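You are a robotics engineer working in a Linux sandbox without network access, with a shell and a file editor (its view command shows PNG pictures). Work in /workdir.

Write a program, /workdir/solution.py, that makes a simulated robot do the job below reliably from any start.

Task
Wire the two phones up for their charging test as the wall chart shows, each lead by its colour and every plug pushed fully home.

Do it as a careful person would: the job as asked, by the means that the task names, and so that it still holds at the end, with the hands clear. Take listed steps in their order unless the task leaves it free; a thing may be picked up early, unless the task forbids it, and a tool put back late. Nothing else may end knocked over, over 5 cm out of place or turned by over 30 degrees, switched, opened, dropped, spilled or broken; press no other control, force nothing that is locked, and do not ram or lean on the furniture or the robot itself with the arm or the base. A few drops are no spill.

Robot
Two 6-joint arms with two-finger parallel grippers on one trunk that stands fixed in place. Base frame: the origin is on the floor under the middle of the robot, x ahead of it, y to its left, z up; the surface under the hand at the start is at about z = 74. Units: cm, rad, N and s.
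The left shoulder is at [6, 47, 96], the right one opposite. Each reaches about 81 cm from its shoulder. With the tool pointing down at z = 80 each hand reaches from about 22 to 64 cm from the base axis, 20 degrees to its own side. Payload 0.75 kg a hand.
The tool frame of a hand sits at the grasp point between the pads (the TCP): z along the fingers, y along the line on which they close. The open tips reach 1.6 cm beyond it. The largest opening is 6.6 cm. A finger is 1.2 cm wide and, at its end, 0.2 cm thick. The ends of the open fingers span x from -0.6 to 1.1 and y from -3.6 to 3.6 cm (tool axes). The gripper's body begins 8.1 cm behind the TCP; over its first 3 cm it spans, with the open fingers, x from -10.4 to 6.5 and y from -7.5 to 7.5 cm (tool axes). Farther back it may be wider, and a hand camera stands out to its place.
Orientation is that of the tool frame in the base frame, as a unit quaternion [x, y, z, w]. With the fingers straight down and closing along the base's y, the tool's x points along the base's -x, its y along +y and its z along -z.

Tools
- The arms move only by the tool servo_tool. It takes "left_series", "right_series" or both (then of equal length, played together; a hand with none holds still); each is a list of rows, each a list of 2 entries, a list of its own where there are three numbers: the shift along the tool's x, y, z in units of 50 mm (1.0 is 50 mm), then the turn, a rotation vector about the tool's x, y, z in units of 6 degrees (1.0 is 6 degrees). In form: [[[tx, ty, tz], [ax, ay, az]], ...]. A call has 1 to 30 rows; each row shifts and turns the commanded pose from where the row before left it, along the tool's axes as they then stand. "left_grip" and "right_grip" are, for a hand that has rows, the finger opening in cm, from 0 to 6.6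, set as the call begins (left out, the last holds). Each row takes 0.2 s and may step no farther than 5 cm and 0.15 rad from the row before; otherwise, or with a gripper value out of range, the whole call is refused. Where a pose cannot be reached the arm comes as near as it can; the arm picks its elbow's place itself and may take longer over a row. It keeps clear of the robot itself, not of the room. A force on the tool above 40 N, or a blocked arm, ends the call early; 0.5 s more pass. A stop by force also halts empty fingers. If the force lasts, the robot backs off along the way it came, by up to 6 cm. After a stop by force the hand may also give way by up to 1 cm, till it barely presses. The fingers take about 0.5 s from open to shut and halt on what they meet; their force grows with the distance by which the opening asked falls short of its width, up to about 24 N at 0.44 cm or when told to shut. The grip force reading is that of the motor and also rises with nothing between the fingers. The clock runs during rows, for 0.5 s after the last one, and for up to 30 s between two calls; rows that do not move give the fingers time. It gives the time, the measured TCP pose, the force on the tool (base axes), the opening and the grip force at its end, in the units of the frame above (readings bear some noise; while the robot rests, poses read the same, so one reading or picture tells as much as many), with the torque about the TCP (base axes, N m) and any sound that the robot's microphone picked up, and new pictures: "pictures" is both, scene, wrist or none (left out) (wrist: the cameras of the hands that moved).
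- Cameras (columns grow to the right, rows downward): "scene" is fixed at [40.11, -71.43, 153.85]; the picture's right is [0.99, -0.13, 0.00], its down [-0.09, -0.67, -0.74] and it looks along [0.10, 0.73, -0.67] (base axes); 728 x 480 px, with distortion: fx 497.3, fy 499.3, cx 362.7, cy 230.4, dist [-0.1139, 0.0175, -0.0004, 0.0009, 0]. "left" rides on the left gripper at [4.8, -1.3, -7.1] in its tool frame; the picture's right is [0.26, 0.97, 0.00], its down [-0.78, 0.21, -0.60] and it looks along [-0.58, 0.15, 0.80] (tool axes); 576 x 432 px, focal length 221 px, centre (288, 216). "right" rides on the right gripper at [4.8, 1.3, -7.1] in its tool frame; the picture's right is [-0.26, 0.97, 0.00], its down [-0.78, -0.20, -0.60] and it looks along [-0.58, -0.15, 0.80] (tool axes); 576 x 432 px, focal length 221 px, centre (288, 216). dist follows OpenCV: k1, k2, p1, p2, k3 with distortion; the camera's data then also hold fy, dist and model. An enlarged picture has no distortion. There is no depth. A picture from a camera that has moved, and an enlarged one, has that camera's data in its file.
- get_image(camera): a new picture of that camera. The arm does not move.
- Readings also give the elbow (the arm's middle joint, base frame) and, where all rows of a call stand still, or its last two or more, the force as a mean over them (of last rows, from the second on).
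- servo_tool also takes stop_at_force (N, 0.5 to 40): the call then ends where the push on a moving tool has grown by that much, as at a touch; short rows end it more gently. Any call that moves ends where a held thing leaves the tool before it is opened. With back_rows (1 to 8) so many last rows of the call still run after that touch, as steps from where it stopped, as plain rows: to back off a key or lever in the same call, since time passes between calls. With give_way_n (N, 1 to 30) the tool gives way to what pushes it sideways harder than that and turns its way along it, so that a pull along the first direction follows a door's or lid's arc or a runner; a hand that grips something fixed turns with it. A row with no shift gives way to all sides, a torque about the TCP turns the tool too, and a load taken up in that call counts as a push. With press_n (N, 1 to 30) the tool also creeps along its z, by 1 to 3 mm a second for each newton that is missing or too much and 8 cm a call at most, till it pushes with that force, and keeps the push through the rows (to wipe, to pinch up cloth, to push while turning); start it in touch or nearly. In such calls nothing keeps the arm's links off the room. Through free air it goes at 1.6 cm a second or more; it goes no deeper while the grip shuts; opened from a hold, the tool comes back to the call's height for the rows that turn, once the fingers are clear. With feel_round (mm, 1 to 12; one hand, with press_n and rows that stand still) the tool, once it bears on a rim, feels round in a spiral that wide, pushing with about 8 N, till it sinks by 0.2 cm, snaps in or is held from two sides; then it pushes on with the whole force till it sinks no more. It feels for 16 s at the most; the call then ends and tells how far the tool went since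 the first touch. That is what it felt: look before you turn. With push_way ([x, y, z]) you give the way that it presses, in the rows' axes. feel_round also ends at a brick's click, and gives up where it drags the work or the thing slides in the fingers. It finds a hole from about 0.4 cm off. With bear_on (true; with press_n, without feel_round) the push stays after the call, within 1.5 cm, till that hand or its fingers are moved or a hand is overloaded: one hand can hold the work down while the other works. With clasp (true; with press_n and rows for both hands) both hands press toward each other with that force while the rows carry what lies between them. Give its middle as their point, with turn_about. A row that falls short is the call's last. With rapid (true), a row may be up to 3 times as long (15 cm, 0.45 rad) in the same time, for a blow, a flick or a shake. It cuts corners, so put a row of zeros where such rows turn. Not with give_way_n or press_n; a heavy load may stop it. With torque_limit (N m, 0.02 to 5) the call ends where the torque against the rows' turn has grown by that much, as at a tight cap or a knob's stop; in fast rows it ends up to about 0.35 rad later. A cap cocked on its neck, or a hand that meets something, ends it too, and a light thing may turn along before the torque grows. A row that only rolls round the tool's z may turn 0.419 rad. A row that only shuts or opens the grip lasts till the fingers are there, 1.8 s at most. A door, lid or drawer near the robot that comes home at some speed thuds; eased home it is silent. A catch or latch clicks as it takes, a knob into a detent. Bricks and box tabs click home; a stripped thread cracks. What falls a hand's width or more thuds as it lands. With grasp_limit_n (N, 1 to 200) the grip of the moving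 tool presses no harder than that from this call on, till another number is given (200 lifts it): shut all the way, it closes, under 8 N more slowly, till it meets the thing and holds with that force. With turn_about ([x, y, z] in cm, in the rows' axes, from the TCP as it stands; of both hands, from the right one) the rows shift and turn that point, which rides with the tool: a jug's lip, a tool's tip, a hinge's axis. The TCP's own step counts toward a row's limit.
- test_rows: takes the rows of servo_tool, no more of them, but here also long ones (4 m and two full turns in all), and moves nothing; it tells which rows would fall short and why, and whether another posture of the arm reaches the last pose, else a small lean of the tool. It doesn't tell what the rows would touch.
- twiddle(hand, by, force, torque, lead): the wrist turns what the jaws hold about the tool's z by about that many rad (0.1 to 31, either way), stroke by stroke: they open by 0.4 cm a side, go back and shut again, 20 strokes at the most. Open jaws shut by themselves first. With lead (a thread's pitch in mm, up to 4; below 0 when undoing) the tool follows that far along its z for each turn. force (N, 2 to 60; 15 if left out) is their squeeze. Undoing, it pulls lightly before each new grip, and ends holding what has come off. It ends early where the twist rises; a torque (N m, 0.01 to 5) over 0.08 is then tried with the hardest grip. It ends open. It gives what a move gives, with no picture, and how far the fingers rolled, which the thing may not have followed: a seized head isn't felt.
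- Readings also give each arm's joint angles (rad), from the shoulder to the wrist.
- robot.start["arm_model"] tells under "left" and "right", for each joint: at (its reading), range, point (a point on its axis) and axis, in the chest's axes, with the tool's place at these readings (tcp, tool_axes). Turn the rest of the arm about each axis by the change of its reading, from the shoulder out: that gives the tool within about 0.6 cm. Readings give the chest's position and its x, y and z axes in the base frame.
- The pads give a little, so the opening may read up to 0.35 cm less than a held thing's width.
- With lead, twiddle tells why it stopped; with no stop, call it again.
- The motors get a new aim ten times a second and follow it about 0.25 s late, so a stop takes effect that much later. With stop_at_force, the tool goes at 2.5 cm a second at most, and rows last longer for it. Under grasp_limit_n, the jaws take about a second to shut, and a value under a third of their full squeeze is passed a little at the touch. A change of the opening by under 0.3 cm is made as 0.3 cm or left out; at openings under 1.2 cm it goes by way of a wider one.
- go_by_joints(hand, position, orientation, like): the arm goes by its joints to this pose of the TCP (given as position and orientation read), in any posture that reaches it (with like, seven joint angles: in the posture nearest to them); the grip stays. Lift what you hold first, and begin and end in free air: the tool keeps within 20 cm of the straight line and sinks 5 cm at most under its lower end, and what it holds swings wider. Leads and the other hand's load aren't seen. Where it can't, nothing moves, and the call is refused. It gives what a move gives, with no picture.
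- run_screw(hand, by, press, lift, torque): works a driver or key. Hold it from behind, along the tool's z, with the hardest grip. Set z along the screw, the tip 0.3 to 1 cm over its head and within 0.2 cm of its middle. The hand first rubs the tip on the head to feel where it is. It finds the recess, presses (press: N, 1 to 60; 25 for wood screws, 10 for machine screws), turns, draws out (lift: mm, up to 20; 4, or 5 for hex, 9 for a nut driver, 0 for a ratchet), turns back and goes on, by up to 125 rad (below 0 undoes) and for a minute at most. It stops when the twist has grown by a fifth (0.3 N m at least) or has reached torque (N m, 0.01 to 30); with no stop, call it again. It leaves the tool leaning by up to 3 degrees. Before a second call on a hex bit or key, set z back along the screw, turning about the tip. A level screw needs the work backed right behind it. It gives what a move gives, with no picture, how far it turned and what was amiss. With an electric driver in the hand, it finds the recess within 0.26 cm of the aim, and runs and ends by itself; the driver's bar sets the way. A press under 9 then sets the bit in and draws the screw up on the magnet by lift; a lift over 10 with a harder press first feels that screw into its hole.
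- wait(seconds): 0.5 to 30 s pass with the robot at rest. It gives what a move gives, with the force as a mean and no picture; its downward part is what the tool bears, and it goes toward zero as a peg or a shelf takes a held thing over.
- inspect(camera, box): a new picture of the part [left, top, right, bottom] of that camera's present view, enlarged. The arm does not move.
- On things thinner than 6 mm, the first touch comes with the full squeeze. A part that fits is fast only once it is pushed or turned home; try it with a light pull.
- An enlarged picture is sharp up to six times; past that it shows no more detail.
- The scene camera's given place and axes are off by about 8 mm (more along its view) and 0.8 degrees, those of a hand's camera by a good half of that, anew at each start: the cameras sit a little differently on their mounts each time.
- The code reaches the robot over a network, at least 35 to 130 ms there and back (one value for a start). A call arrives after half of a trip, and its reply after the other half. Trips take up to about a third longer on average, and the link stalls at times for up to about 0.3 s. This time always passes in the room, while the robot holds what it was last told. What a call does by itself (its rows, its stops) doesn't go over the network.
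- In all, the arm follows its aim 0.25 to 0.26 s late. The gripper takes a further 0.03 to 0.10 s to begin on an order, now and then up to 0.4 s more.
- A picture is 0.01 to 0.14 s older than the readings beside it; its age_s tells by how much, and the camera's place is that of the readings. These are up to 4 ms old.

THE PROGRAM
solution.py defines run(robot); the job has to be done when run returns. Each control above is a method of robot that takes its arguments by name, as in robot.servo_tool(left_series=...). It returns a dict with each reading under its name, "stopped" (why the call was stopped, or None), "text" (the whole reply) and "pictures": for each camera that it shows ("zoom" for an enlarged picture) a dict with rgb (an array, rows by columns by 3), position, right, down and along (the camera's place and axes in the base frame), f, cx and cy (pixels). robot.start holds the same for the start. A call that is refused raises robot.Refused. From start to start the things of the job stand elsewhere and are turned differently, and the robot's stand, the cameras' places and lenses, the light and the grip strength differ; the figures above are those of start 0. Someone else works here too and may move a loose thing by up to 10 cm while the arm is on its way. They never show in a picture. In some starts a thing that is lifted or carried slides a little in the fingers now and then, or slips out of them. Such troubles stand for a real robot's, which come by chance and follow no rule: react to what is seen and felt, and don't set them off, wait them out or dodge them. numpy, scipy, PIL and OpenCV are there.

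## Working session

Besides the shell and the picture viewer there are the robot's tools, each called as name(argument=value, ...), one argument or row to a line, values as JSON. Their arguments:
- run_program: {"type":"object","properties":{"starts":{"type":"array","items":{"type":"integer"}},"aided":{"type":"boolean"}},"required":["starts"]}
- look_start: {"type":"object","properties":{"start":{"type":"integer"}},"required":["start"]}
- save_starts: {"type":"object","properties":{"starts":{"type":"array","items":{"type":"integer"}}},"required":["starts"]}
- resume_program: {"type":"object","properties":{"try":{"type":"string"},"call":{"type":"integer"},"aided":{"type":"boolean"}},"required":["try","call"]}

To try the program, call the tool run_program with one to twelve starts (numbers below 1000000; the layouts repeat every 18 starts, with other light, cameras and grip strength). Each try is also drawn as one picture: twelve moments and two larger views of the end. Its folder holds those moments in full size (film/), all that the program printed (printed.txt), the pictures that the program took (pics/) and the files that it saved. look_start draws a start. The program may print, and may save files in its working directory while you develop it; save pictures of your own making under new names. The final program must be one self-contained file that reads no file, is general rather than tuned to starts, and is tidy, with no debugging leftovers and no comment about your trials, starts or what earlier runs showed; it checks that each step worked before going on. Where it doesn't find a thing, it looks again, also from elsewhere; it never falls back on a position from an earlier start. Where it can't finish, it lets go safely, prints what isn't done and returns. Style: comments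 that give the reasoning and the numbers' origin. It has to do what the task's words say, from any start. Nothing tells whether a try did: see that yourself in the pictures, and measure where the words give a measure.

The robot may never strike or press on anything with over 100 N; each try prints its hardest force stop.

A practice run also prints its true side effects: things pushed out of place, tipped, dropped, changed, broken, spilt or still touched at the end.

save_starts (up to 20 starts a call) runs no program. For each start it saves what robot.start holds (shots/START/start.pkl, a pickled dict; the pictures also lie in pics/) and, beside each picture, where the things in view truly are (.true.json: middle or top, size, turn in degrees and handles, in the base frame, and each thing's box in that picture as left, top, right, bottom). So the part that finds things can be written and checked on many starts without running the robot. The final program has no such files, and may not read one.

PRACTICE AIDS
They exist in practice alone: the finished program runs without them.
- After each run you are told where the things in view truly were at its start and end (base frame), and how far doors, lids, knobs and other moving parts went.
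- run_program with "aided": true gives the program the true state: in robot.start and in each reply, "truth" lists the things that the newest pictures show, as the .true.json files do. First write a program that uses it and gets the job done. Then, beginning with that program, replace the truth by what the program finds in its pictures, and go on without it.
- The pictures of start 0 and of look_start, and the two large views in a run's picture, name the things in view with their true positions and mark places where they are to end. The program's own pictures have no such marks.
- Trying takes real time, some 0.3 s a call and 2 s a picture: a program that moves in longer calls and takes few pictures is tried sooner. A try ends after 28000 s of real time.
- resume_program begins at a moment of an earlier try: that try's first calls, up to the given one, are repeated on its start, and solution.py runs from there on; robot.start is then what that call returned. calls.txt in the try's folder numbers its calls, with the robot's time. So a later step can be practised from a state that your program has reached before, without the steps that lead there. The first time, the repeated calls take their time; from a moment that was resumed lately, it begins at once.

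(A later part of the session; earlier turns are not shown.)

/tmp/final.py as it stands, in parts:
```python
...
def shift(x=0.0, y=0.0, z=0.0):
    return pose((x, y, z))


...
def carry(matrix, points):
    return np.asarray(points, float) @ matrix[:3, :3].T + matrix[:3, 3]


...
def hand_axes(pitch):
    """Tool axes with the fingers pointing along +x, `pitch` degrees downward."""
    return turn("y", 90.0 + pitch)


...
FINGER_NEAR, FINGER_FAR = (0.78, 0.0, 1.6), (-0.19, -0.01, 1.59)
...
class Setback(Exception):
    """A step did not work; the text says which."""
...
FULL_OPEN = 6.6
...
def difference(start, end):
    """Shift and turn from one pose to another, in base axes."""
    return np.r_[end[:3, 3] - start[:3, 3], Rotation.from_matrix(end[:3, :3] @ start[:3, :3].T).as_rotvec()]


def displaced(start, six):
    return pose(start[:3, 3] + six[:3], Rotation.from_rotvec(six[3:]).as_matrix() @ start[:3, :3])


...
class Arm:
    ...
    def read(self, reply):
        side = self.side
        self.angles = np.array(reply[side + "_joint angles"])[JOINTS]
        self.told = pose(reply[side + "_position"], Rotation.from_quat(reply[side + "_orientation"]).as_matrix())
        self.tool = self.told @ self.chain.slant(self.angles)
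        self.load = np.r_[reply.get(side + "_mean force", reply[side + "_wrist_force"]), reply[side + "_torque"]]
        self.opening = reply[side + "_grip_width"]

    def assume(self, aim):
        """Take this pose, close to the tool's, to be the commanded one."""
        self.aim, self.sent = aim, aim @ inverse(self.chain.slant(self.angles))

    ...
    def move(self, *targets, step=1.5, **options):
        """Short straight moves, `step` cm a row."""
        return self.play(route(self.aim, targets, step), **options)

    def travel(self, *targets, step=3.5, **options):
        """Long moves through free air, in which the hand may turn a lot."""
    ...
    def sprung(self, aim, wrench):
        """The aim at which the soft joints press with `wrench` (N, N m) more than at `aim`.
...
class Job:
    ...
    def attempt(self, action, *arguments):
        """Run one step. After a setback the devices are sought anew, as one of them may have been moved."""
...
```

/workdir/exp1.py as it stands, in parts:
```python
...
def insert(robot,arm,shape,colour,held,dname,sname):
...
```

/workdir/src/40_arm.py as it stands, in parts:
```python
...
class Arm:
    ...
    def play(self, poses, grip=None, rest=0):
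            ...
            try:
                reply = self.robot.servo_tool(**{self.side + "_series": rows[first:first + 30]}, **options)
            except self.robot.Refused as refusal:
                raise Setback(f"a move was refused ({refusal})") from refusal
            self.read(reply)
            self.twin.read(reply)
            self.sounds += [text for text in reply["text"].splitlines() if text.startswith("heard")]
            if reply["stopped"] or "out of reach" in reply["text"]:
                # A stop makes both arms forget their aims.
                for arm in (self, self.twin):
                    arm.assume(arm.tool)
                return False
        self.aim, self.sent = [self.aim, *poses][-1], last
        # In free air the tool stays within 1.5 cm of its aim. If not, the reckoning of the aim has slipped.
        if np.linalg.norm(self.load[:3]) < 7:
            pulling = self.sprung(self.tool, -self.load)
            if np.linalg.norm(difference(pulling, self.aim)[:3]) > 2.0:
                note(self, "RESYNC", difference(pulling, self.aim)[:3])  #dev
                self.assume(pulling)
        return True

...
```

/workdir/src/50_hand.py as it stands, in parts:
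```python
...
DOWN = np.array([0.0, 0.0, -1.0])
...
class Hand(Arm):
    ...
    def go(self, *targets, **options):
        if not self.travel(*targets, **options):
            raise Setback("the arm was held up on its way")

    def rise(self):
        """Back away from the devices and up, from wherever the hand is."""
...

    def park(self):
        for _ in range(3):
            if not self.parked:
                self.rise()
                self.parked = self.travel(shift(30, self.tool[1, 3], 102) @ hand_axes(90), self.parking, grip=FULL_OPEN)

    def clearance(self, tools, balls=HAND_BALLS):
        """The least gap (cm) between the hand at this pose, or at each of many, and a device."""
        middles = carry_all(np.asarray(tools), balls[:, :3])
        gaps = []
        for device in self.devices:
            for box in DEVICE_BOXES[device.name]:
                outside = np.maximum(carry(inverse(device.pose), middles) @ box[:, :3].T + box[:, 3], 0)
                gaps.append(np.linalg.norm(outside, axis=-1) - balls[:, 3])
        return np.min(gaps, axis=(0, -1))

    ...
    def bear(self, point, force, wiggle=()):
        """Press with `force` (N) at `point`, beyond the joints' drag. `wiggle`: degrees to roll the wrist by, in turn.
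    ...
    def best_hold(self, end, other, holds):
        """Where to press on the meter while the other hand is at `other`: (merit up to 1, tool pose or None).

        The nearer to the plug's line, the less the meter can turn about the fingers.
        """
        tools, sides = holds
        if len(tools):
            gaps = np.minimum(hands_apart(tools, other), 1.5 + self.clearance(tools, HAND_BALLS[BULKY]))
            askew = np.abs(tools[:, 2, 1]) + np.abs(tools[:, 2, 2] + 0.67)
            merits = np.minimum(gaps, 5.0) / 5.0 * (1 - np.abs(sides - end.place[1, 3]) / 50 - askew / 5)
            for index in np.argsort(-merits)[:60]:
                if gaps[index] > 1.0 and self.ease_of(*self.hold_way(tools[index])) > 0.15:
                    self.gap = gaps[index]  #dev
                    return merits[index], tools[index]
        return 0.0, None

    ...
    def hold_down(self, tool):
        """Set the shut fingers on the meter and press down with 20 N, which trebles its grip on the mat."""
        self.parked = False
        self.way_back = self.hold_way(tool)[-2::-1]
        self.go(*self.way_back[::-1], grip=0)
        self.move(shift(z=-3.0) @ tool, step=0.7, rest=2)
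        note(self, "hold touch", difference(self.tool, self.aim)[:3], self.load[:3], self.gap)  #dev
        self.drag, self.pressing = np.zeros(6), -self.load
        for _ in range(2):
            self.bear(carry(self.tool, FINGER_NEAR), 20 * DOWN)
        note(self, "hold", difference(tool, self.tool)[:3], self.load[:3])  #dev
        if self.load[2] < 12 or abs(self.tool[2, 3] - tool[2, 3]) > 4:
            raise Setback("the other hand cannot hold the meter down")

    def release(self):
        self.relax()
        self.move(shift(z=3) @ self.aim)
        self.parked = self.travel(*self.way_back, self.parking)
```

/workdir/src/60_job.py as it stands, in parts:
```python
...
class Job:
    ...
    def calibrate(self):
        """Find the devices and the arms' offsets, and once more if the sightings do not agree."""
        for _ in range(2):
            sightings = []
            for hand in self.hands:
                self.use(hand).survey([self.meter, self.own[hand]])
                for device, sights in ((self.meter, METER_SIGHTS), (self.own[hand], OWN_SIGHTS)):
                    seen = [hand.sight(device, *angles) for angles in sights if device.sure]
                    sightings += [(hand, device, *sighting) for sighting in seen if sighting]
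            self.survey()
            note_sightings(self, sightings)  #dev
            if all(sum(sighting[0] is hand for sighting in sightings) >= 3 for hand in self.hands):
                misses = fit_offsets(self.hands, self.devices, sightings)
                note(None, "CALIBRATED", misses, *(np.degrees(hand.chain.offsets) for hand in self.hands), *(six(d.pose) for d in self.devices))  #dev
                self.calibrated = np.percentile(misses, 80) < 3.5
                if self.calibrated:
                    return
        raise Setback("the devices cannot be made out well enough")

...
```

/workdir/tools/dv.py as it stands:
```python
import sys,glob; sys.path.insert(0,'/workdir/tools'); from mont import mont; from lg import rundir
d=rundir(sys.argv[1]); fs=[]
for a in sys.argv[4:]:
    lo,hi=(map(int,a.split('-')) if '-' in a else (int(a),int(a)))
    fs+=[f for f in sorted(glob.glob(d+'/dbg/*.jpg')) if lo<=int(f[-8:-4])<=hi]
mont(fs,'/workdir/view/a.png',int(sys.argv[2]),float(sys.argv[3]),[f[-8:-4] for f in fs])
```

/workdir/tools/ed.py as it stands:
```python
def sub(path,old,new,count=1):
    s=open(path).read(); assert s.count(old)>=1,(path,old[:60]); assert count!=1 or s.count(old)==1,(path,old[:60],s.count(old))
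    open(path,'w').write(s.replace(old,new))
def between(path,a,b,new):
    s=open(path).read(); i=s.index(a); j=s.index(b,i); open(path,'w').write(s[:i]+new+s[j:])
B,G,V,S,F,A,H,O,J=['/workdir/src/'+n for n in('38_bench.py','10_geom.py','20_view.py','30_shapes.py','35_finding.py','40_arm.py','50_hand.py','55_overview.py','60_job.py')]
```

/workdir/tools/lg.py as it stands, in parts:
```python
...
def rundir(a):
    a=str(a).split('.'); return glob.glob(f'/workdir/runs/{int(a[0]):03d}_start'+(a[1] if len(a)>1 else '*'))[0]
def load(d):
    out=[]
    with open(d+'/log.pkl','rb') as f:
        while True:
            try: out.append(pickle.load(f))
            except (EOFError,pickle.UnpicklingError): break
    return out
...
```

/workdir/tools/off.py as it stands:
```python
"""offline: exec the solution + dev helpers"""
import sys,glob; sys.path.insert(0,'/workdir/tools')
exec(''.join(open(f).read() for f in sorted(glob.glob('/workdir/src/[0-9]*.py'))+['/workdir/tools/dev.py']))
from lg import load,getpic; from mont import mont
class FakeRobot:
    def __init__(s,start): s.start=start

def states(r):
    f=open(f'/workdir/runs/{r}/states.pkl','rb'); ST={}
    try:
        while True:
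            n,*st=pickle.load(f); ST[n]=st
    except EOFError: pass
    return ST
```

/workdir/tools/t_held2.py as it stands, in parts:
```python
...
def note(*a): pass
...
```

View /workdir/runs/032_start10/film.png

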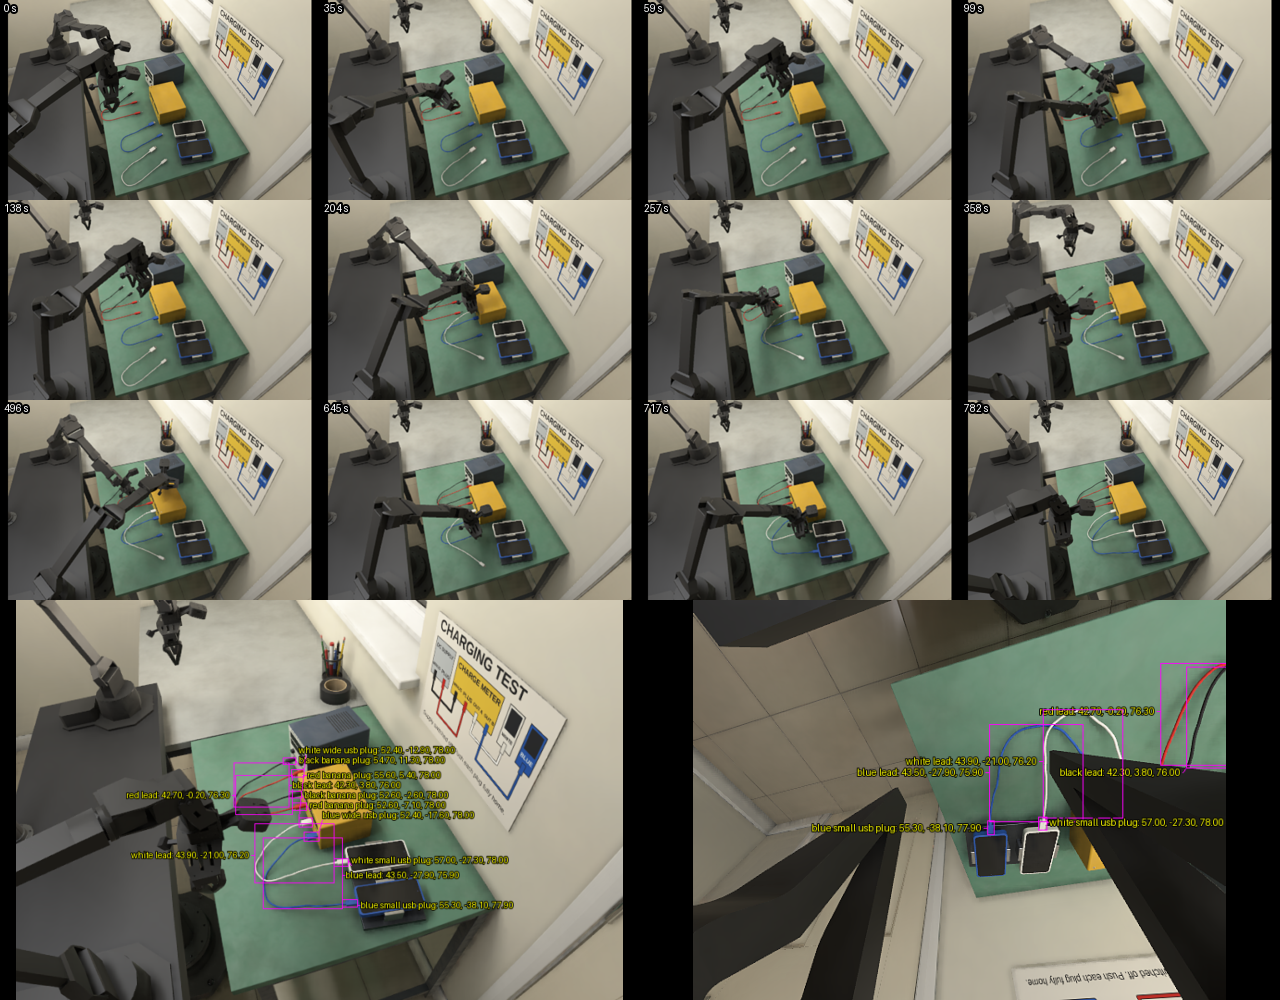

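```bash
cd /workdir && grep -h -A1 "hold touch" runs/032_start*/notes.txt | grep hold | paste - - | sed 's/  */ /g' | cut -c1-150; sed -n '/^194 R ASIDE/,/^24[0-9]/p' runs/032_start15/notes.txt | grep -v " loose " | cut -c1-220
```

```text
67 L hold touch [-0.51 0.67 -3.17] [-2.86 3.87 11.59] 4.44	69 L hold [ 0.56 -0.67 0.15] [-2.87 3.58 22.09]
123 L hold touch [-0.42 0.91 -3.13] [-2.11 2.31 12.1 ] 3.49	125 L hold [ 0.45 -0.86 0.1 ] [ 0.34 -0.78 20.32]
184 L hold touch [0. 0. 0.] [-16.92 11.65 22.9 ] 2.32	186 L hold [-2.15 -2.22 0.23] [ 0.87 -0.36 13.93]
342 R hold touch [-0.85 -0.42 -3.4 ] [-7.15 -6.45 16.61] 5.44	344 R hold [0.9 0.43 0.39] [-4.97 -2.85 18.85]
70 L hold touch [-0.75 0.38 -3.35] [-8.35 8.9 16.96] 4.68	72 L hold [ 0.83 -0.42 0.34] [ 0.19 0.31 20.57]
169 R hold touch [-0.92 -0.46 -3.32] [-3.37 -4.55 16.72] 5.13	171 R hold [0.9 0.46 0.32] [-0.99 0.43 19.98]
270 L hold touch [-0.91 0.72 -3.24] [-4.47 4.84 16.68] 4.26	272 L hold [ 0.91 -0.72 0.24] [-1.15 0.96 19.68]
437 R hold touch [-1.01 -0.42 -3.25] [-6.35 -6.27 16.88] 4.82	439 R hold [1. 0.43 0.26] [-1.73 -1.36 19.69]
82 L hold touch [-0.85 0.28 -3.25] [-4.77 5.16 14.24] 2.81	84 L hold [ 0.87 -0.29 0.24] [ 1.04 -1.13 20.04]
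257 R hold touch [-0.93 -0.26 -3.2 ] [-5.89 -4.86 16.81] 5.55	259 R hold [0.93 0.24 0.19] [-3.58 -1.78 19.88]
473 L hold touch [-0.92 0.65 -3.23] [-1.88 3.5 13.26] 3.84	475 L hold [ 0.93 -0.63 0.21] [ 2.18 -2.77 19.56]
552 L hold touch [-1.16 0.35 -3.35] [-2.49 5.46 13.49] 4.62	554 L hold [ 1.16 -0.33 0.34] [-0.6 -0.55 20.11]
70 L hold touch [-0.36 0.79 -3.25] [-5.13 5.14 14.97] 5.47	72 L hold [ 0.37 -0.79 0.25] [ 1.24 -1.29 20.31]
239 L hold touch [-0.53 1.32 -3.34] [-2.18 1.03 14.73] 5.02	241 L hold [ 0.6 -1.26 0.34] [ 0.8 -0.49 20.69]
365 R hold touch [-1.06 -0.02 -3.35] [-7.07 -6.87 19. ] 5.55	367 R hold [1.1 0.03 0.36] [-1.8 -1.01 20.29]
434 L hold touch [-0.95 0.68 -3.2 ] [-1.51 1.81 15.14] 4.98	436 L hold [ 1.01 -0.65 0.21] [ 1.01 -0.36 19.6 ]
67 L hold touch [-0.91 0.44 -3.15] [-3.43 4.48 15.65] 4.16	69 L hold [ 0.93 -0.46 0.16] [ 0.74 -0.69 20.73]
125 R hold touch [-0.98 -0.18 -3.19] [-5.11 -5.48 15.81] 5.71	127 R hold [0.95 0.17 0.2 ] [-2.41 -1.07 20.28]
215 R hold touch [-0.95 -0.4 -3.28] [-6.9 -7.1 15.53] 4.87	217 R hold [0.93 0.37 0.28] [ 1.44 1.67 18.82]
308 L hold touch [-0.7 0.82 -3.22] [-2.83 2.36 10.68] 3.46	310 L hold [ 0.7 -0.81 0.19] [ 1.44 -1.36 20.97]
201 R hold touch [-1. -0.49 -3.28] [-1.43 -2.49 15.39] 5.67	203 R hold [1.02 0.5 0.27] [-4.49 -2.27 19.67]
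254 R hold touch [-0.86 -0.4 -3.21] [-3.41 -3.33 14.97] 5.42	256 R hold [0.89 0.41 0.21] [-1.02 -0.51 21.76]
386 L hold touch [-0.92 0.72 -3.4 ] [-2.16 1.81 15.49] 3.98	388 L hold [ 0.92 -0.72 0.4 ] [-4.23 3.66 21.88]
432 L hold touch [-0.91 0.64 -3.53] [-4. 2.69 14.37] 3.34	434 L hold [ 0.27 -1.26 0.54] [-1.82 1.74 21.79]
67 L hold touch [-0.38 0.82 -3.26] [-1.74 1.32 13.53] 4.98	69 L hold [ 0.42 -0.81 0.26] [ 1.48 -2.24 22.29]
118 L hold touch [-0.57 0.81 -3.31] [-1.5 2.97 13.88] 4.39	120 L hold [ 0.76 -0.62 0.32] [-2.85 2.88 21.87]
384 R hold touch [-1.03 -0.34 -3.64] [-0.24 -2.17 16.17] 5.54	386 R hold [1.06 0.33 0.63] [-1.74 -1.71 24.55]
540 R hold touch [-0.91 -0.37 -3.54] [-3.91 -4.39 18.44] 5.54	542 R hold [0.91 0.35 0.54] [-3.16 -1.73 20.14]
67 L hold touch [-0.79 0.39 -3.19] [-8. 8.35 17.21] 5.39	69 L hold [ 0.8 -0.39 0.19] [ 3.49 -2.12 21.33]
174 R hold touch [-0.81 -0.29 -3.27] [-8.01 -8.4 17.69] 4.93	176 R hold [0.85 0.32 0.28] [-2.68 -2.05 19.08]
223 L hold touch [-0.94 0.33 -3.32] [-3.73 3.74 16.49] 4.46	225 L hold [ 0.94 -0.32 0.33] [-3.77 2.5 17.41]
350 L hold touch [-0.75 0.48 -3.11] [-4.99 5.69 17.95] 4.13	352 L hold [ 0.75 -0.47 0.11] [-0.08 0.85 21.27]
194 R ASIDE red banana plug into supply PLUS [43.19 -2.2  74.55] [ 0.   0.  28.7] [39.    6.   74.55] [ 0.   0.  -2.1] 64 False
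197 R plug [43.29 -2.45 74.66] [-0.1 -1.1 28.4] off [ 0.1  -0.25  0.11] 1.0 95
199 R plug [43.23 -2.42 74.78] [ 0.1 -0.2 28.3] off [-0.06  0.03  0.13] 1.0 91
199 R take [ 0.46 -0.2   2.49] [ 0.44 -0.21  2.54] [-0.4 -1.3 -0.3] [ 0.11 -0.32  1.81]
201 R plug [43.26 -2.4  74.76] [ 0.2 -0.2 28.3] off [ 0.03  0.02 -0.02] 1.0 86
201 R take [-0.43 -0.31  0.12] [-0.42 -0.29  0.1 ] [-0.7  0.7  0.4] [ -7.95 -10.77  11.67]
203 R plug [43.46 -2.76 74.76] [ 0.1 -0.4 27.3] off [ 0.2  -0.35 -0.01] 1.0 85
203 R take [-0.04  0.37  0.11] [-0.04  0.39  0.1 ] [0.5 0.5 0.8] [-7.98 -9.95 10.58]
   [212] ['right hand out of reach, approached as far as the arm can: row 2 (row 2: the arm is stretched; short by 1.2 cm']
   [213] ['right hand out of reach, approached as far as the arm can: row 1 (row 1: the arm is stretched; short by 1.6 cm']
   [214] ['right hand out of reach, approached as far as the arm can: row 1 (row 1: the arm is stretched; short by 2.5 cm']
221 L OPTIONS [('red', 'meter', 0), ('red', 'supply', 1), ('black', 'meter', 1)]
221 L PLAN red banana plug into meter PLUS 0.77 right 40 15 0.77
   [222] ['left hand out of reach, approached as far as the arm can: row 2 (row 2: the arm would meet the other arm; shor']
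   [223] ['left hand out of reach, approached as far as the arm can: row 1 (row 1: the arm would meet the other arm; shor']
   [224] ['left hand out of reach, approached as far as the arm can: row 1 (row 1: the arm would meet the other arm; shor']
226 R plug [ 47.22 -10.09  74.75] [ 0.4  0.1 -6.8] off [-0.1  -0.15  0.2 ] 1.0 84
227 R RESYNC [-0.02 -2.03 -0.87]
228 R plug [ 47.21 -10.04  74.78] [ 0.1  0.1 -6.9] off [-0.01  0.05  0.04] 1.0 81
228 R take [0.17 1.38 3.02] [0.17 1.42 3.02] [ 2.  -0.2  1.8] [-2.22 -3.96  2.42]
230 R plug [ 47.25 -10.04  74.82] [ 0.1 -0.1 -6.8] off [ 0.03 -0.    0.04] 1.0 75
230 R take [-0.01  0.05  0.12] [-0.01  0.05  0.12] [-0.2  0.1 -0. ] [-3.88 -5.26  5.23]
234 R held change [-0.03 -0.07  0.14] [-2.9 -1.3 -1.6] 0.94 46 0.99
236 R tip [-5.51 -0.25  6.21] [-0.9 -0.7 -0.4] (0.98, 221)
238 L RESYNC [4.01 3.15 0.89]
239 L hold touch [-0.53  1.32 -3.34] [-2.18  1.03 14.73] 5.02
241 L hold [ 0.6  -1.26  0.34] [ 0.8  -0.49 20.69]
```

```bash
cd /workdir && python3 - <<'E'
import sys; sys.path.insert(0,'tools')
from lg import *
L=load(rundir('32.15'))
for n in range(208,228):
    d=L[n][3]
    print(n,L[n][1],{k:(len(v) if isinstance(v,list) else v) for k,v in L[n][2].items()},d.get('left_position'),d.get('right_position'),np.round(d.get('right_joint angles',[0]),2), [l for l in d['text'].split('\n') if 'reach' in l])
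E
```

```text
208 servo_tool {'right_series': 8} [28.57, 38.26, 103.8] [37.63, 5.9, 76.03] [ 1.16  1.12  0.    0.79 -0.47  1.11  1.39] []
209 servo_tool {'right_series': 3, 'right_grip': 3.5} [28.57, 38.27, 103.81] [37.54, 5.84, 75.84] [ 1.16  1.12  0.    0.79 -0.47  1.11  1.4 ] []
210 servo_tool {'right_series': 7} [28.56, 38.27, 103.81] [33.92, 5.86, 79.31] [ 1.22  1.01  0.    0.89 -0.47  1.16  1.43] []
211 servo_tool {'right_series': 8} [28.56, 38.28, 103.81] [33.28, 5.62, 91.7] [ 1.24  0.9   0.    0.67 -0.44  1.5   1.29] []
212 servo_tool {'right_series': 17, 'right_grip': 6.6} [28.56, 38.28, 103.81] [32.01, 5.83, 96.27] [ 1.21  1.01  0.    0.27 -0.29  1.78  1.16] ['right hand out of reach, approached as far as the arm can: row 2 (row 2: the arm is stretched; short by 1.2 cm and 0.07 rad)']
213 servo_tool {'right_series': 16, 'right_grip': 6.6} [28.56, 38.28, 103.81] [31.7, 5.81, 96.35] [ 1.21  1.01  0.    0.26 -0.27  1.8   1.16] ['right hand out of reach, approached as far as the arm can: row 1 (row 1: the arm is stretched; short by 1.6 cm and 0.087 rad)']
214 servo_tool {'right_series': 15, 'right_grip': 6.6} [28.56, 38.29, 103.81] [31.64, 5.87, 95.45] [ 1.21  1.02  0.    0.28 -0.26  1.79  1.15] ['right hand out of reach, approached as far as the arm can: row 1 (row 1: the arm is stretched; short by 2.5 cm and 0.122 rad)']
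215 servo_tool {'left_series': 11, 'left_grip': 6.6} [41.42, 12.13, 103.57] [34.16, 4.07, 96.09] [ 1.15  1.    0.    0.28 -0.26  1.8   1.18] []
216 get_image {'camera': 'left'} None None [0] []
217 inspect {'camera': 'left', 'box': 4} None None [0] []
218 inspect {'camera': 'left', 'box': 4} None None [0] []
219 inspect {'camera': 'left', 'box': 4} None None [0] []
220 inspect {'camera': 'left', 'box': 4} None None [0] []
221 inspect {'camera': 'left', 'box': 4} None None [0] []
222 servo_tool {'left_series': 12, 'left_grip': 6.6} [38.92, 13.53, 103.11] [32.35, 4.97, 95.53] [ 1.19  1.02  0.    0.28 -0.26  1.81  1.18] ['left hand out of reach, approached as far as the arm can: row 2 (row 2: the arm would meet the other arm; short by 0.6 cm and 0.017 rad)']
223 servo_tool {'left_series': 10, 'left_grip': 6.6} [38.9, 13.55, 103.1] [32.33, 4.98, 95.52] [ 1.19  1.02  0.    0.27 -0.26  1.81  1.18] ['left hand out of reach, approached as far as the arm can: row 1 (row 1: the arm would meet the other arm; short by 2.8 cm and 0.017 rad)']
224 servo_tool {'left_series': 10, 'left_grip': 6.6} [38.9, 13.55, 103.11] [32.32, 4.98, 95.52] [ 1.19  1.02  0.    0.27 -0.26  1.81  1.18] ['left hand out of reach, approached as far as the arm can: row 1 (row 1: the arm would meet the other arm; short by 2.8 cm and 0.017 rad)']
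225 servo_tool {'right_series': 14, 'right_grip': 2.9000000000000004} [36.13, 11.16, 102.7] [40.41, -7.75, 83.26] [ 1.13  0.64  0.    1.69 -1.23  0.87  2.11] []
226 inspect {'camera': 'right', 'box': 4} None None [0] []
227 servo_tool {'right_series': 12} [36.15, 11.16, 102.64] [45.33, -8.79, 78.62] [ 1.02  0.78  0.    1.59 -1.3   0.8   2.13] []
```

```bash
cd /workdir && sed -n '/^205 L PLAN/,/^24[0-9]/p' runs/032_start6/notes.txt | grep -v " loose " | cut -c1-200 | head -24; grep -c RESYNC runs/03[02]_start*/notes.txt; cat > /tmp/lag.py <<'E'
exec(open('/workdir/tools/off.py').read())
r=sys.argv[1]; L=load('/workdir/runs/'+r); ST=states(r); h=int(sys.argv[2]); side=('left','right')[h]
for n in range(int(sys.argv[3]),int(sys.argv[4])):
    if L[n][1]!='servo_tool' or n not in ST: continue
    s=ST[n][0][h]; print(n,len(L[n][2].get(side+'_series',[])),'lag',difference(s['tool'],s['aim'])[:3],np.degrees(difference(s['tool'],s['aim'])[3:]).round(1),'load',s['load'][:3],'q',s['angles'])
E
python3 /tmp/lag.py 032_start6 1 206 232
```

```text
205 L PLAN red banana plug into meter PLUS 0.71 right 46 30 0.92
208 R plug [49.79  1.55 74.92] [-1.9  1.9 14.9] off [0.25 0.19 0.37] 0.77 66
210 R plug [49.31  1.47 74.86] [-2.1 13.9 16. ] off [-0.48 -0.08 -0.06] 1.0 78
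210 R take [ 0.24 -0.49  1.94] [ 0.09 -0.52  2.33] [ -1.7 -11.6  -1.5] [-2.83 -4.93  2.18]
212 R plug [49.38  1.46 74.84] [-2.  13.8 15.8] off [ 0.07 -0.01 -0.02] 1.0 77
212 R take [-0.1   0.06 -0.07] [-0.1   0.07 -0.09] [-0.2  0.4  0.3] [-3.9  -5.94  2.24]
217 R RESYNC [-0.42  1.34  1.6 ]
220 R tip [-6.1   1.81  7.97] [ 1.6 -0.7  1.6] (0.86, 160)
221 R RESYNC [ 0.5  -1.1  -1.83]
223 L hold touch [-0.94  0.33 -3.32] [-3.73  3.74 16.49] 4.46
225 L hold [ 0.94 -0.32  0.33] [-3.77  2.5  17.41]
228 R tip [-2.98  0.26 -0.38] [-0.  -0.1  0.4] (1.0, 80)
230 R tip [-0.93 -0.25  0.1 ] [-0.   0.2  0.3] (0.99, 86)
232 R tip [-0.41 -0.22  0.07] [-0.1  0.  -0.1] (0.99, 86)
234 R tip [-0.4  -0.12  0.32] [0.3 0.  0.3] (0.98, 87)
236 R tip [-0.44 -0.35  0.14] [-0.5  0.2  0.1] (0.99, 81)
238 R tip [-0.33 -0.06  0.23] [ 0.2  0.1 -0.2] (0.99, 90)
240 R tip [-0.66 -0.35  0.16] [-0.2 -0.1 -0. ] (0.99, 80)
runs/030_start13/notes.txt:0
runs/030_start19/notes.txt:0
runs/030_start2/notes.txt:0
runs/030_start3/notes.txt:0
runs/030_start4/notes.txt:0
runs/030_start6/notes.txt:0
runs/030_start8/notes.txt:0
runs/030_start9/notes.txt:0
runs/032_start10/notes.txt:0
runs/032_start11/notes.txt:0
runs/032_start12/notes.txt:0
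runs/032_start15/notes.txt:2
runs/032_start16/notes.txt:0
runs/032_start17/notes.txt:0
runs/032_start2/notes.txt:0
runs/032_start6/notes.txt:2
206 0 lag [-0.01 -0.02 -0.03] [-0.8 -0.3 -0.5] load [2.3 0.1 0. ] q [ 0.37 -0.39  2.02  0.01  1.5   0.32]
207 17 lag [-0.34  0.12 -0.45] [0.  0.4 0.5] load [0.48 0.43 1.53] q [ 1.03  0.69  1.52 -1.06  0.52  1.46]
209 12 lag [-0.29  0.37  0.01] [ 0.5 -0.2  0.2] load [-2.83 -4.93  2.18] q [ 0.99  0.94  1.18 -0.88  0.65  1.3 ]
211 11 lag [-0.23  0.35 -0.03] [ 0.6 -0.4 -0.1] load [-3.9  -5.94  2.24] q [ 0.95  1.    1.03 -0.48  0.74  0.93]
213 5 lag [-0.24  0.34 -0.02] [ 0.5 -0.3  0. ] load [-2.75 -4.42  2.48] q [ 0.95  1.    1.03 -0.48  0.74  0.93]
214 3 lag [ 0.02 -0.15 -0.1 ] [ 0.  -0.3 -0.1] load [-3.51 -4.75  1.  ] q [ 0.96  1.    1.03 -0.48  0.75  0.93]
215 3 lag [-0.08 -0.66 -0.58] [-0.8  0.5 -0.9] load [2.22 5.28 3.93] q [ 0.96  1.    1.03 -0.48  0.75  0.93]
216 4 lag [-0.13  0.93  1.3 ] [ 1.5 -1.   0.7] load [ 1.82  1.79 -2.96] q [ 0.96  1.    1.03 -0.49  0.74  0.93]
217 7 lag [ 0.54 -0.81  0.06] [-0.7  0.1 -0.9] load [ 2.76  5.57 -3.2 ] q [ 0.96  0.95  1.03 -0.47  0.79  0.91]
219 16 lag [ 0.51 -0.87 -1.74] [-1.6  1.  -1.6] load [0.36 1.23 0.77] q [ 1.08  0.59  1.68 -1.52  0.43  2.54]
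221 5 lag [-0.48  0.52  0.07] [0.4 0.1 0.7] load [-1.1 -3.8  1.5] q [ 1.08  0.8   1.49 -1.57  0.43  2.6 ]
222 0 lag [-0.5   0.39  0.03] [0.2 0.2 0.6] load [-1.1 -4.   1.4] q [ 1.08  0.81  1.49 -1.57  0.43  2.6 ]
223 0 lag [-0.49  0.34  0.02] [0.2 0.2 0.6] load [-1.34 -3.15  1.96] q [ 1.08  0.81  1.49 -1.57  0.43  2.6 ]
224 0 lag [-0.49  0.33  0.04] [0.2 0.2 0.6] load [-1.13 -3.29  1.73] q [ 1.09  0.81  1.49 -1.57  0.43  2.6 ]
225 0 lag [-0.49  0.32  0.04] [0.2 0.2 0.6] load [-0.92 -2.66  1.88] q [ 1.09  0.81  1.49 -1.57  0.43  2.6 ]
226 10 lag [ 0.05 -0.04  0.12] [-0.1  0.2  0.3] load [-2.75 -4.47  1.85] q [ 1.06  0.86  1.44 -1.53  0.42  2.54]
229 10 lag [ 0.16 -0.03  0.22] [-0.2  0.2  0.2] load [-2.9  -4.53  2.16] q [ 1.02  0.87  1.41 -1.5   0.39  2.49]
231 10 lag [ 0.15 -0.08  0.32] [-0.1  0.   0.3] load [-3.2  -4.26  2.07] q [ 1.01  0.88  1.39 -1.45  0.39  2.44]
```

```bash
cd /workdir && python3 - <<'E'
import sys; sys.path.insert(0,'tools')
from lg import *
L=load(rundir('32.15'))
for n in (213,214,215,222,224,225,227):
    d=L[n][3]
    print(n,[l for l in d['text'].split('\n') if 'force' in l and 'grip' not in l or 'reach' in l or 'clock' in l or 'command' in l])
E
python3 /tmp/lag.py 032_start15 0 212 240
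```

```text
213 ['clock: 287.7', 'left_wrist_force: [1.6, -0.3, 0.6]', 'right_wrist_force: [-1.5, -4.5, 0.5]', 'right hand out of reach, approached as far as the arm can: row 1 (row 1: the arm is stretched; short by 1.6 cm and 0.087 rad)']
214 ['clock: 288.5', 'left_wrist_force: [1.0, -1.1, 0.0]', 'right_wrist_force: [1.2, 4.6, 0.0]', 'right hand out of reach, approached as far as the arm can: row 1 (row 1: the arm is stretched; short by 2.5 cm and 0.122 rad)']
215 ['clock: 291.3', 'left_wrist_force: [-4.3, 16.0, 2.9]', 'left_mean force: [-4.51, 14.24, 2.29]', 'right_wrist_force: [-1.8, -13.7, -5.3]', 'right_mean force: [0.28, -11.79, -4.28]']
222 ['clock: 298.5', 'left_wrist_force: [8.5, 7.0, 9.9]', 'left hand out of reach, approached as far as the arm can: row 2 (row 2: the arm would meet the other arm; short by 0.6 cm and 0.017 rad)', 'right_wrist_force: [-4.9, -12.8, -6.9]']
224 ['clock: 300.0', 'left_wrist_force: [9.1, 8.2, 10.1]', 'left hand out of reach, approached as far as the arm can: row 1 (row 1: the arm would meet the other arm; short by 2.8 cm and 0.017 rad)', 'right_wrist_force: [-6.4, -12.0, -8.3]']
225 ['clock: 303.4', 'left_wrist_force: [0.3, 0.4, 1.5]', 'left_mean force: [0.5, -0.15, 1.52]', 'right_wrist_force: [0.3, 1.2, 2.2]', 'right_mean force: [0.27, 0.62, 1.68]']
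227 ['clock: 306.5', 'left_wrist_force: [-0.7, 0.9, 0.9]', 'left_mean force: [0.22, 0.29, 1.38]', 'right_wrist_force: [-2.4, -4.3, 1.4]', 'right_mean force: [-2.22, -3.96, 2.42]']
212 0 lag [0. 0. 0.] [0. 0. 0.] load [ 1.1 -0.7  0.1] q [ 0.39 -0.39  2.04 -0.03  1.49  0.35]
213 0 lag [0. 0. 0.] [0. 0. 0.] load [ 1.6 -0.3  0.6] q [ 0.39 -0.39  2.04 -0.02  1.49  0.35]
214 0 lag [0. 0. 0.] [0. 0. 0.] load [ 1.  -1.1  0. ] q [ 0.39 -0.39  2.04 -0.02  1.49  0.35]
215 11 lag [-1.51 -2.   -0.67] [-0.7  0.6 -2. ] load [-4.51 14.24  2.29] q [ 0.79  0.55  0.85 -0.02  1.77  0.53]
222 12 lag [0. 0. 0.] [0. 0. 0.] load [8.5 7.  9.9] q [ 0.81  0.41  1.1  -0.04  1.66  0.71]
223 10 lag [0. 0. 0.] [0. 0. 0.] load [9.6 7.9 9.7] q [ 0.81  0.41  1.1  -0.04  1.65  0.71]
224 10 lag [0. 0. 0.] [0. 0. 0.] load [ 9.1  8.2 10.1] q [ 0.81  0.41  1.1  -0.04  1.65  0.71]
225 0 lag [2.75 2.36 0.4 ] [-0.2 -0.8  4.1] load [ 0.5  -0.15  1.52] q [ 0.89  0.41  1.11 -0.04  1.65  0.71]
227 0 lag [2.73 2.36 0.46] [-0.2 -0.9  4.1] load [0.22 0.29 1.38] q [ 0.89  0.41  1.11 -0.04  1.65  0.71]
229 0 lag [2.74 2.36 0.5 ] [-0.3 -0.9  4.1] load [-0.23  0.27  0.86] q [ 0.89  0.41  1.11 -0.04  1.65  0.71]
231 0 lag [2.76 2.36 0.53] [-0.3 -1.   4.1] load [-0.19  0.32  0.97] q [ 0.89  0.41  1.11 -0.04  1.65  0.71]
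232 0 lag [2.76 2.36 0.55] [-0.3 -1.   4.1] load [-0.29  0.47  1.06] q [ 0.89  0.41  1.11 -0.03  1.65  0.71]
233 0 lag [2.77 2.36 0.56] [-0.3 -1.   4.1] load [-0.12  0.4   0.83] q [ 0.89  0.41  1.11 -0.03  1.65  0.71]
235 0 lag [2.78 2.34 0.6 ] [-0.3 -1.1  4.2] load [-0.52  0.41  1.15] q [ 0.89  0.41  1.11 -0.03  1.65  0.71]
237 0 lag [2.79 2.34 0.62] [-0.4 -1.1  4.2] load [-1.3  1.2  0.5] q [ 0.89  0.41  1.11 -0.03  1.65  0.71]
238 15 lag [ 0.06 -0.38  0.44] [-0.9 -0.4  0.1] load [-4.   5.3  1.1] q [0.87 0.77 1.23 0.04 0.34 0.41]
239 14 lag [-0.53  1.32 -3.34] [3.1 2.6 0.6] load [-2.18  1.03 14.73] q [0.8  0.85 1.2  0.18 0.18 0.25]
```

```bash
cd /workdir && cat > tools/idle.py <<'E'
"""idle.py RUN.START...: idle arm disturbed / moving arm under load in free travel"""
import sys; sys.path.insert(0,'/workdir/tools'); from lg import *
for run in sys.argv[1:]:
    L=load(rundir(run)); last=None; out=[]; since={'left':0,'right':0}
    for n,name,kw,d in L:
        if name!='servo_tool': continue
        for s in('left','right'):
            if s+'_series' in kw: since[s]=0; continue
            since[s]+=1
            if last is None: continue
            dp=np.linalg.norm(np.subtract(d[s+'_position'],last[s+'_position']))
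            f=lambda r:np.array(r.get(s+'_mean force',r[s+'_wrist_force']))
            df=np.linalg.norm(f(d)-f(last))
            if dp>0.35 or df>5: out.append(f'{n}{s[0]}:{dp:.1f}cm/{df:.0f}N(z{d[s+"_position"][2]:.0f})')
        last=d
    print(run,' '.join(out))
E
python3 tools/idle.py 32.{2,6,10,11,12,15,16,17} 30.{2,3,4,6,8,9,13,19}
```

```text
32.2 
32.6 89l:0.0cm/7N(z86)
32.10 200l:0.7cm/1N(z85) 203l:0.8cm/1N(z85) 209l:0.6cm/1N(z85) 217l:0.4cm/1N(z85) 219l:0.8cm/1N(z85)
32.11 73l:0.0cm/5N(z85)
32.12 
32.15 96l:0.0cm/5N(z85) 215r:3.2cm/17N(z96) 222r:2.1cm/6N(z96) 225l:3.7cm/15N(z103)
32.16 
32.17 
30.2 
30.3 482r:0.0cm/7N(z84)
30.4 
30.6 
30.8 
30.9 368r:0.0cm/6N(z86)
30.13 
30.19 
```

```bash
cd /workdir && python3 - <<'E'
exec(open('tools/ed.py').read())
sub(A,'''                # A stop makes both arms forget their aims.
                for arm in (self, self.twin):
                    arm.assume(arm.tool)
                return False
''','''                # A stop makes both arms forget their aims.
                for arm in (self, self.twin) if reply["stopped"] else (self,):
                    arm.assume(arm.tool)
                return False
''')
sub(A,'''        # In free air the tool stays within 1.5 cm of its aim. If not, the reckoning of the aim has slipped.
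        if np.linalg.norm(self.load[:3]) < 7:
            pulling = self.sprung(self.tool, -self.load)
''','''        # In free air the tool stays within 2 cm of its aim. If not, the reckoning of the aim has slipped.
        if np.linalg.norm(self.load[:3]) < 7 and np.linalg.norm(difference(self.tool, self.aim)[:3]) > 2.0:
            pulling = self.sprung(self.tool, -self.load)
''')
between(H,'    def park(self):','    def clearance','''    def park(self):
        """Go out of the other arm's way. High up, the hand can point down only on its own side of the middle."""
        for _ in range(3):
            if not self.parked:
                self.rise()
                clear = shift(30, self.sign * max(12, self.sign * self.tool[1, 3]), 102) @ hand_axes(90)
                self.parked = self.travel(clear, self.parking, grip=FULL_OPEN)
        if not self.parked:
            raise Setback(f"the {self.side} arm cannot get out of the way")

''')
between(H,'''        self.go(*self.way_back[::-1], grip=0)''','    def release','''        self.go(*self.way_back[::-1], grip=0, rest=2)
        self.move(displaced(self.aim, difference(self.tool, shift(z=-0.4) @ tool)), step=0.7, rest=2)
        note(self, "hold touch", difference(tool, self.tool)[:3], self.load[:3], self.gap)  #dev
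        self.drag, self.pressing = np.zeros(6), -self.load
        for force in (12, 20, 20):
            self.bear(carry(self.tool, FINGER_NEAR), force * DOWN)
        note(self, "hold", difference(tool, self.tool)[:3], self.load[:3])  #dev
        # Farther off its place than this, it could be in the other hand's way.
        if self.load[2] < 12 or np.linalg.norm(difference(tool, self.tool)[:3]) > 1.8:
            raise Setback("the other hand cannot hold the meter down")

''')
sub(H,"if gaps[index] > 1.0 and","if gaps[index] > 2.0 and")
sub(J,'''        for hand in self.hands:
            hand.park()
        for end''','''        for hand in self.hands:
            self.attempt(hand.park)
        for end''')
E
sed -n '/^324 L PLAN/,/^339/p' runs/032_start2/notes.txt | cut -c1-170;  sed -n '/^221 L PLAN/,/^229 L SET/p;/^297 L PLAN/,/^316 L SET/p' runs/032_start12/notes.txt | cut -c1-170; python3 tools/dv.py 32.2 3 0.75 327 329 331 333 335 && cp view/a.png view/b.png; python3 tools/dv.py 32.12 3 0.75 223 225 227 229 300 302 304 316
```

```text
324 L PLAN black banana plug into meter MINUS 0.86 left 46 -30 0.86
326 L plug [51.18  8.   74.33] [ 1.5 -2.9 -7.3] off [ 0.01  0.37 -0.22] 0.72 65
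328 L plug [51.1   7.94 74.54] [ 1.9 -2.8 -7. ] off [-0.08 -0.06  0.21] 0.89 75
328 L take [0.44 0.55 3.44] [0.43 0.59 3.47] [-0.6 -1.   1. ] [-15.96  14.02  18.22]
330 L plug [51.11  7.97 74.55] [ 2.3 -2.7 -7. ] off [0.01 0.04 0.01] 0.82 69
330 L take [0.11 0.36 3.03] [0.12 0.37 3.02] [-0.4  0.4  0.1] [-13.7   12.71  14.43]
332 L plug [51.1   7.94 74.58] [ 2.3 -2.3 -5.8] off [-0.02 -0.03  0.03] 0.86 72
332 L take [0.2  0.36 3.15] [0.2  0.33 3.16] [ 0.2 -0.5 -0.8] [-14.59  13.76  15.05]
334 L plug [50.92  7.92 74.64] [ 0.6 -1.  -6.2] off [-0.17 -0.02  0.06] 0.85 72
334 L take [0.17 0.3  2.84] [0.16 0.29 2.88] [ 2.  -1.1  0.4] [-11.22  12.01  11.74]
336 L plug [50.92  7.9  74.63] [ 0.3 -1.  -6.3] off [ 0.   -0.01 -0.01] 0.84 70
336 L take [ 0.21 -0.05  2.96] [ 0.21 -0.04  2.96] [0.  0.1 0.2] [-9.91 10.64 10.19]
337 L opening 0.22
339 L SETBACK black banana plug into meter MINUS the fingers have missed the plug
221 L PLAN red banana plug into supply PLUS 0.87 left 52 0 0.95
223 L plug [47.04  1.81 74.53] [ 1.4 -1.3  0.4] off [ 0.05  0.24 -0.02] 1.0 91
225 L plug [46.94  1.75 74.72] [-0.5 -0.3  0.1] off [-0.1  -0.06  0.19] 0.99 88
225 L take [0.43 0.11 2.64] [0.41 0.11 2.67] [ 1.6 -1.1  0.5] [-1.1   2.47  1.92]
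227 L plug [47.06  2.66 74.72] [-0.2  0.6  4.5] off [ 0.11  0.92 -0.  ] 0.95 77
227 L take [-0.14 -0.67  0.11] [-0.16 -0.82  0.15] [-0.1 -1.1 -4.4] [-5.07  7.48  7.34]
229 L plug [46.59  3.43 74.97] [-0.3  3.2  8.1] off [-0.47  0.77  0.26] 0.47 37
229 L SETBACK red banana plug into supply PLUS the plug is not where it was
297 L PLAN red banana plug into supply PLUS 0.8 left 52 0 0.95
300 L plug [47.45  3.8  74.57] [ 1.4 -1.  10.9] off [0.09 0.22 0.02] 0.99 90
302 L plug [47.32  3.71 74.76] [-0.4  0.1 10.8] off [-0.13 -0.09  0.18] 0.99 86
302 L take [0.19 0.13 2.49] [0.18 0.13 2.52] [ 1.8 -0.9  0.6] [-2.58  5.75  2.2 ]
304 L plug [47.35  4.57 74.72] [-0.1  0.1 16.2] off [ 0.03  0.86 -0.03] 1.0 82
304 L take [-0.06 -0.65  0.12] [-0.08 -0.84  0.13] [-0.6 -0.2 -5.7] [-2.86  4.8   4.12]
306 L plug [47.1   5.37 74.76] [-0.2  0.2 18.6] off [-0.25  0.8   0.04] 0.98 79
306 L take [-0.19 -0.78  0.04] [-0.19 -0.86  0.05] [ 0.2 -0.3 -2.4] [-5.59  8.5   7.36]
308 L plug [47.18  6.08 74.72] [-0.2 -0.1 22. ] off [ 0.09  0.71 -0.04] 0.98 79
308 L take [-0.33 -0.46  0.1 ] [-0.33 -0.57  0.09] [ 0.1  0.1 -3.3] [-6.15  8.78  9.4 ]
312 L held change [ 0.01 -0.02 -0.01] [-0.9  0.3 -3.8] 0.92 44 0.99
316 L SETBACK red banana plug into supply PLUS another cord lies across the plugTraceback (most recent call last):
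  File "/workdir/tools/dv.py", line 6, in <module>
    mont(fs,'/workdir/view/a.png',int(sys.argv[2]),float(sys.argv[3]),[f[-8:-4] for f in fs])
    ~~~~^^^^^^^^^^^^^^^^^^^^^^^^^^^^^^^^^^^^^^^^^^^^^^^^^^^^^^^^^^^^^^^^^^^^^^^^^^^^^^^^^^^^^
  File "/workdir/tools/mont.py", line 6, in mont
    w=max(i.width for i in ims);h=max(i.height for i in ims)
ValueError: max() iterable argument is empty
```

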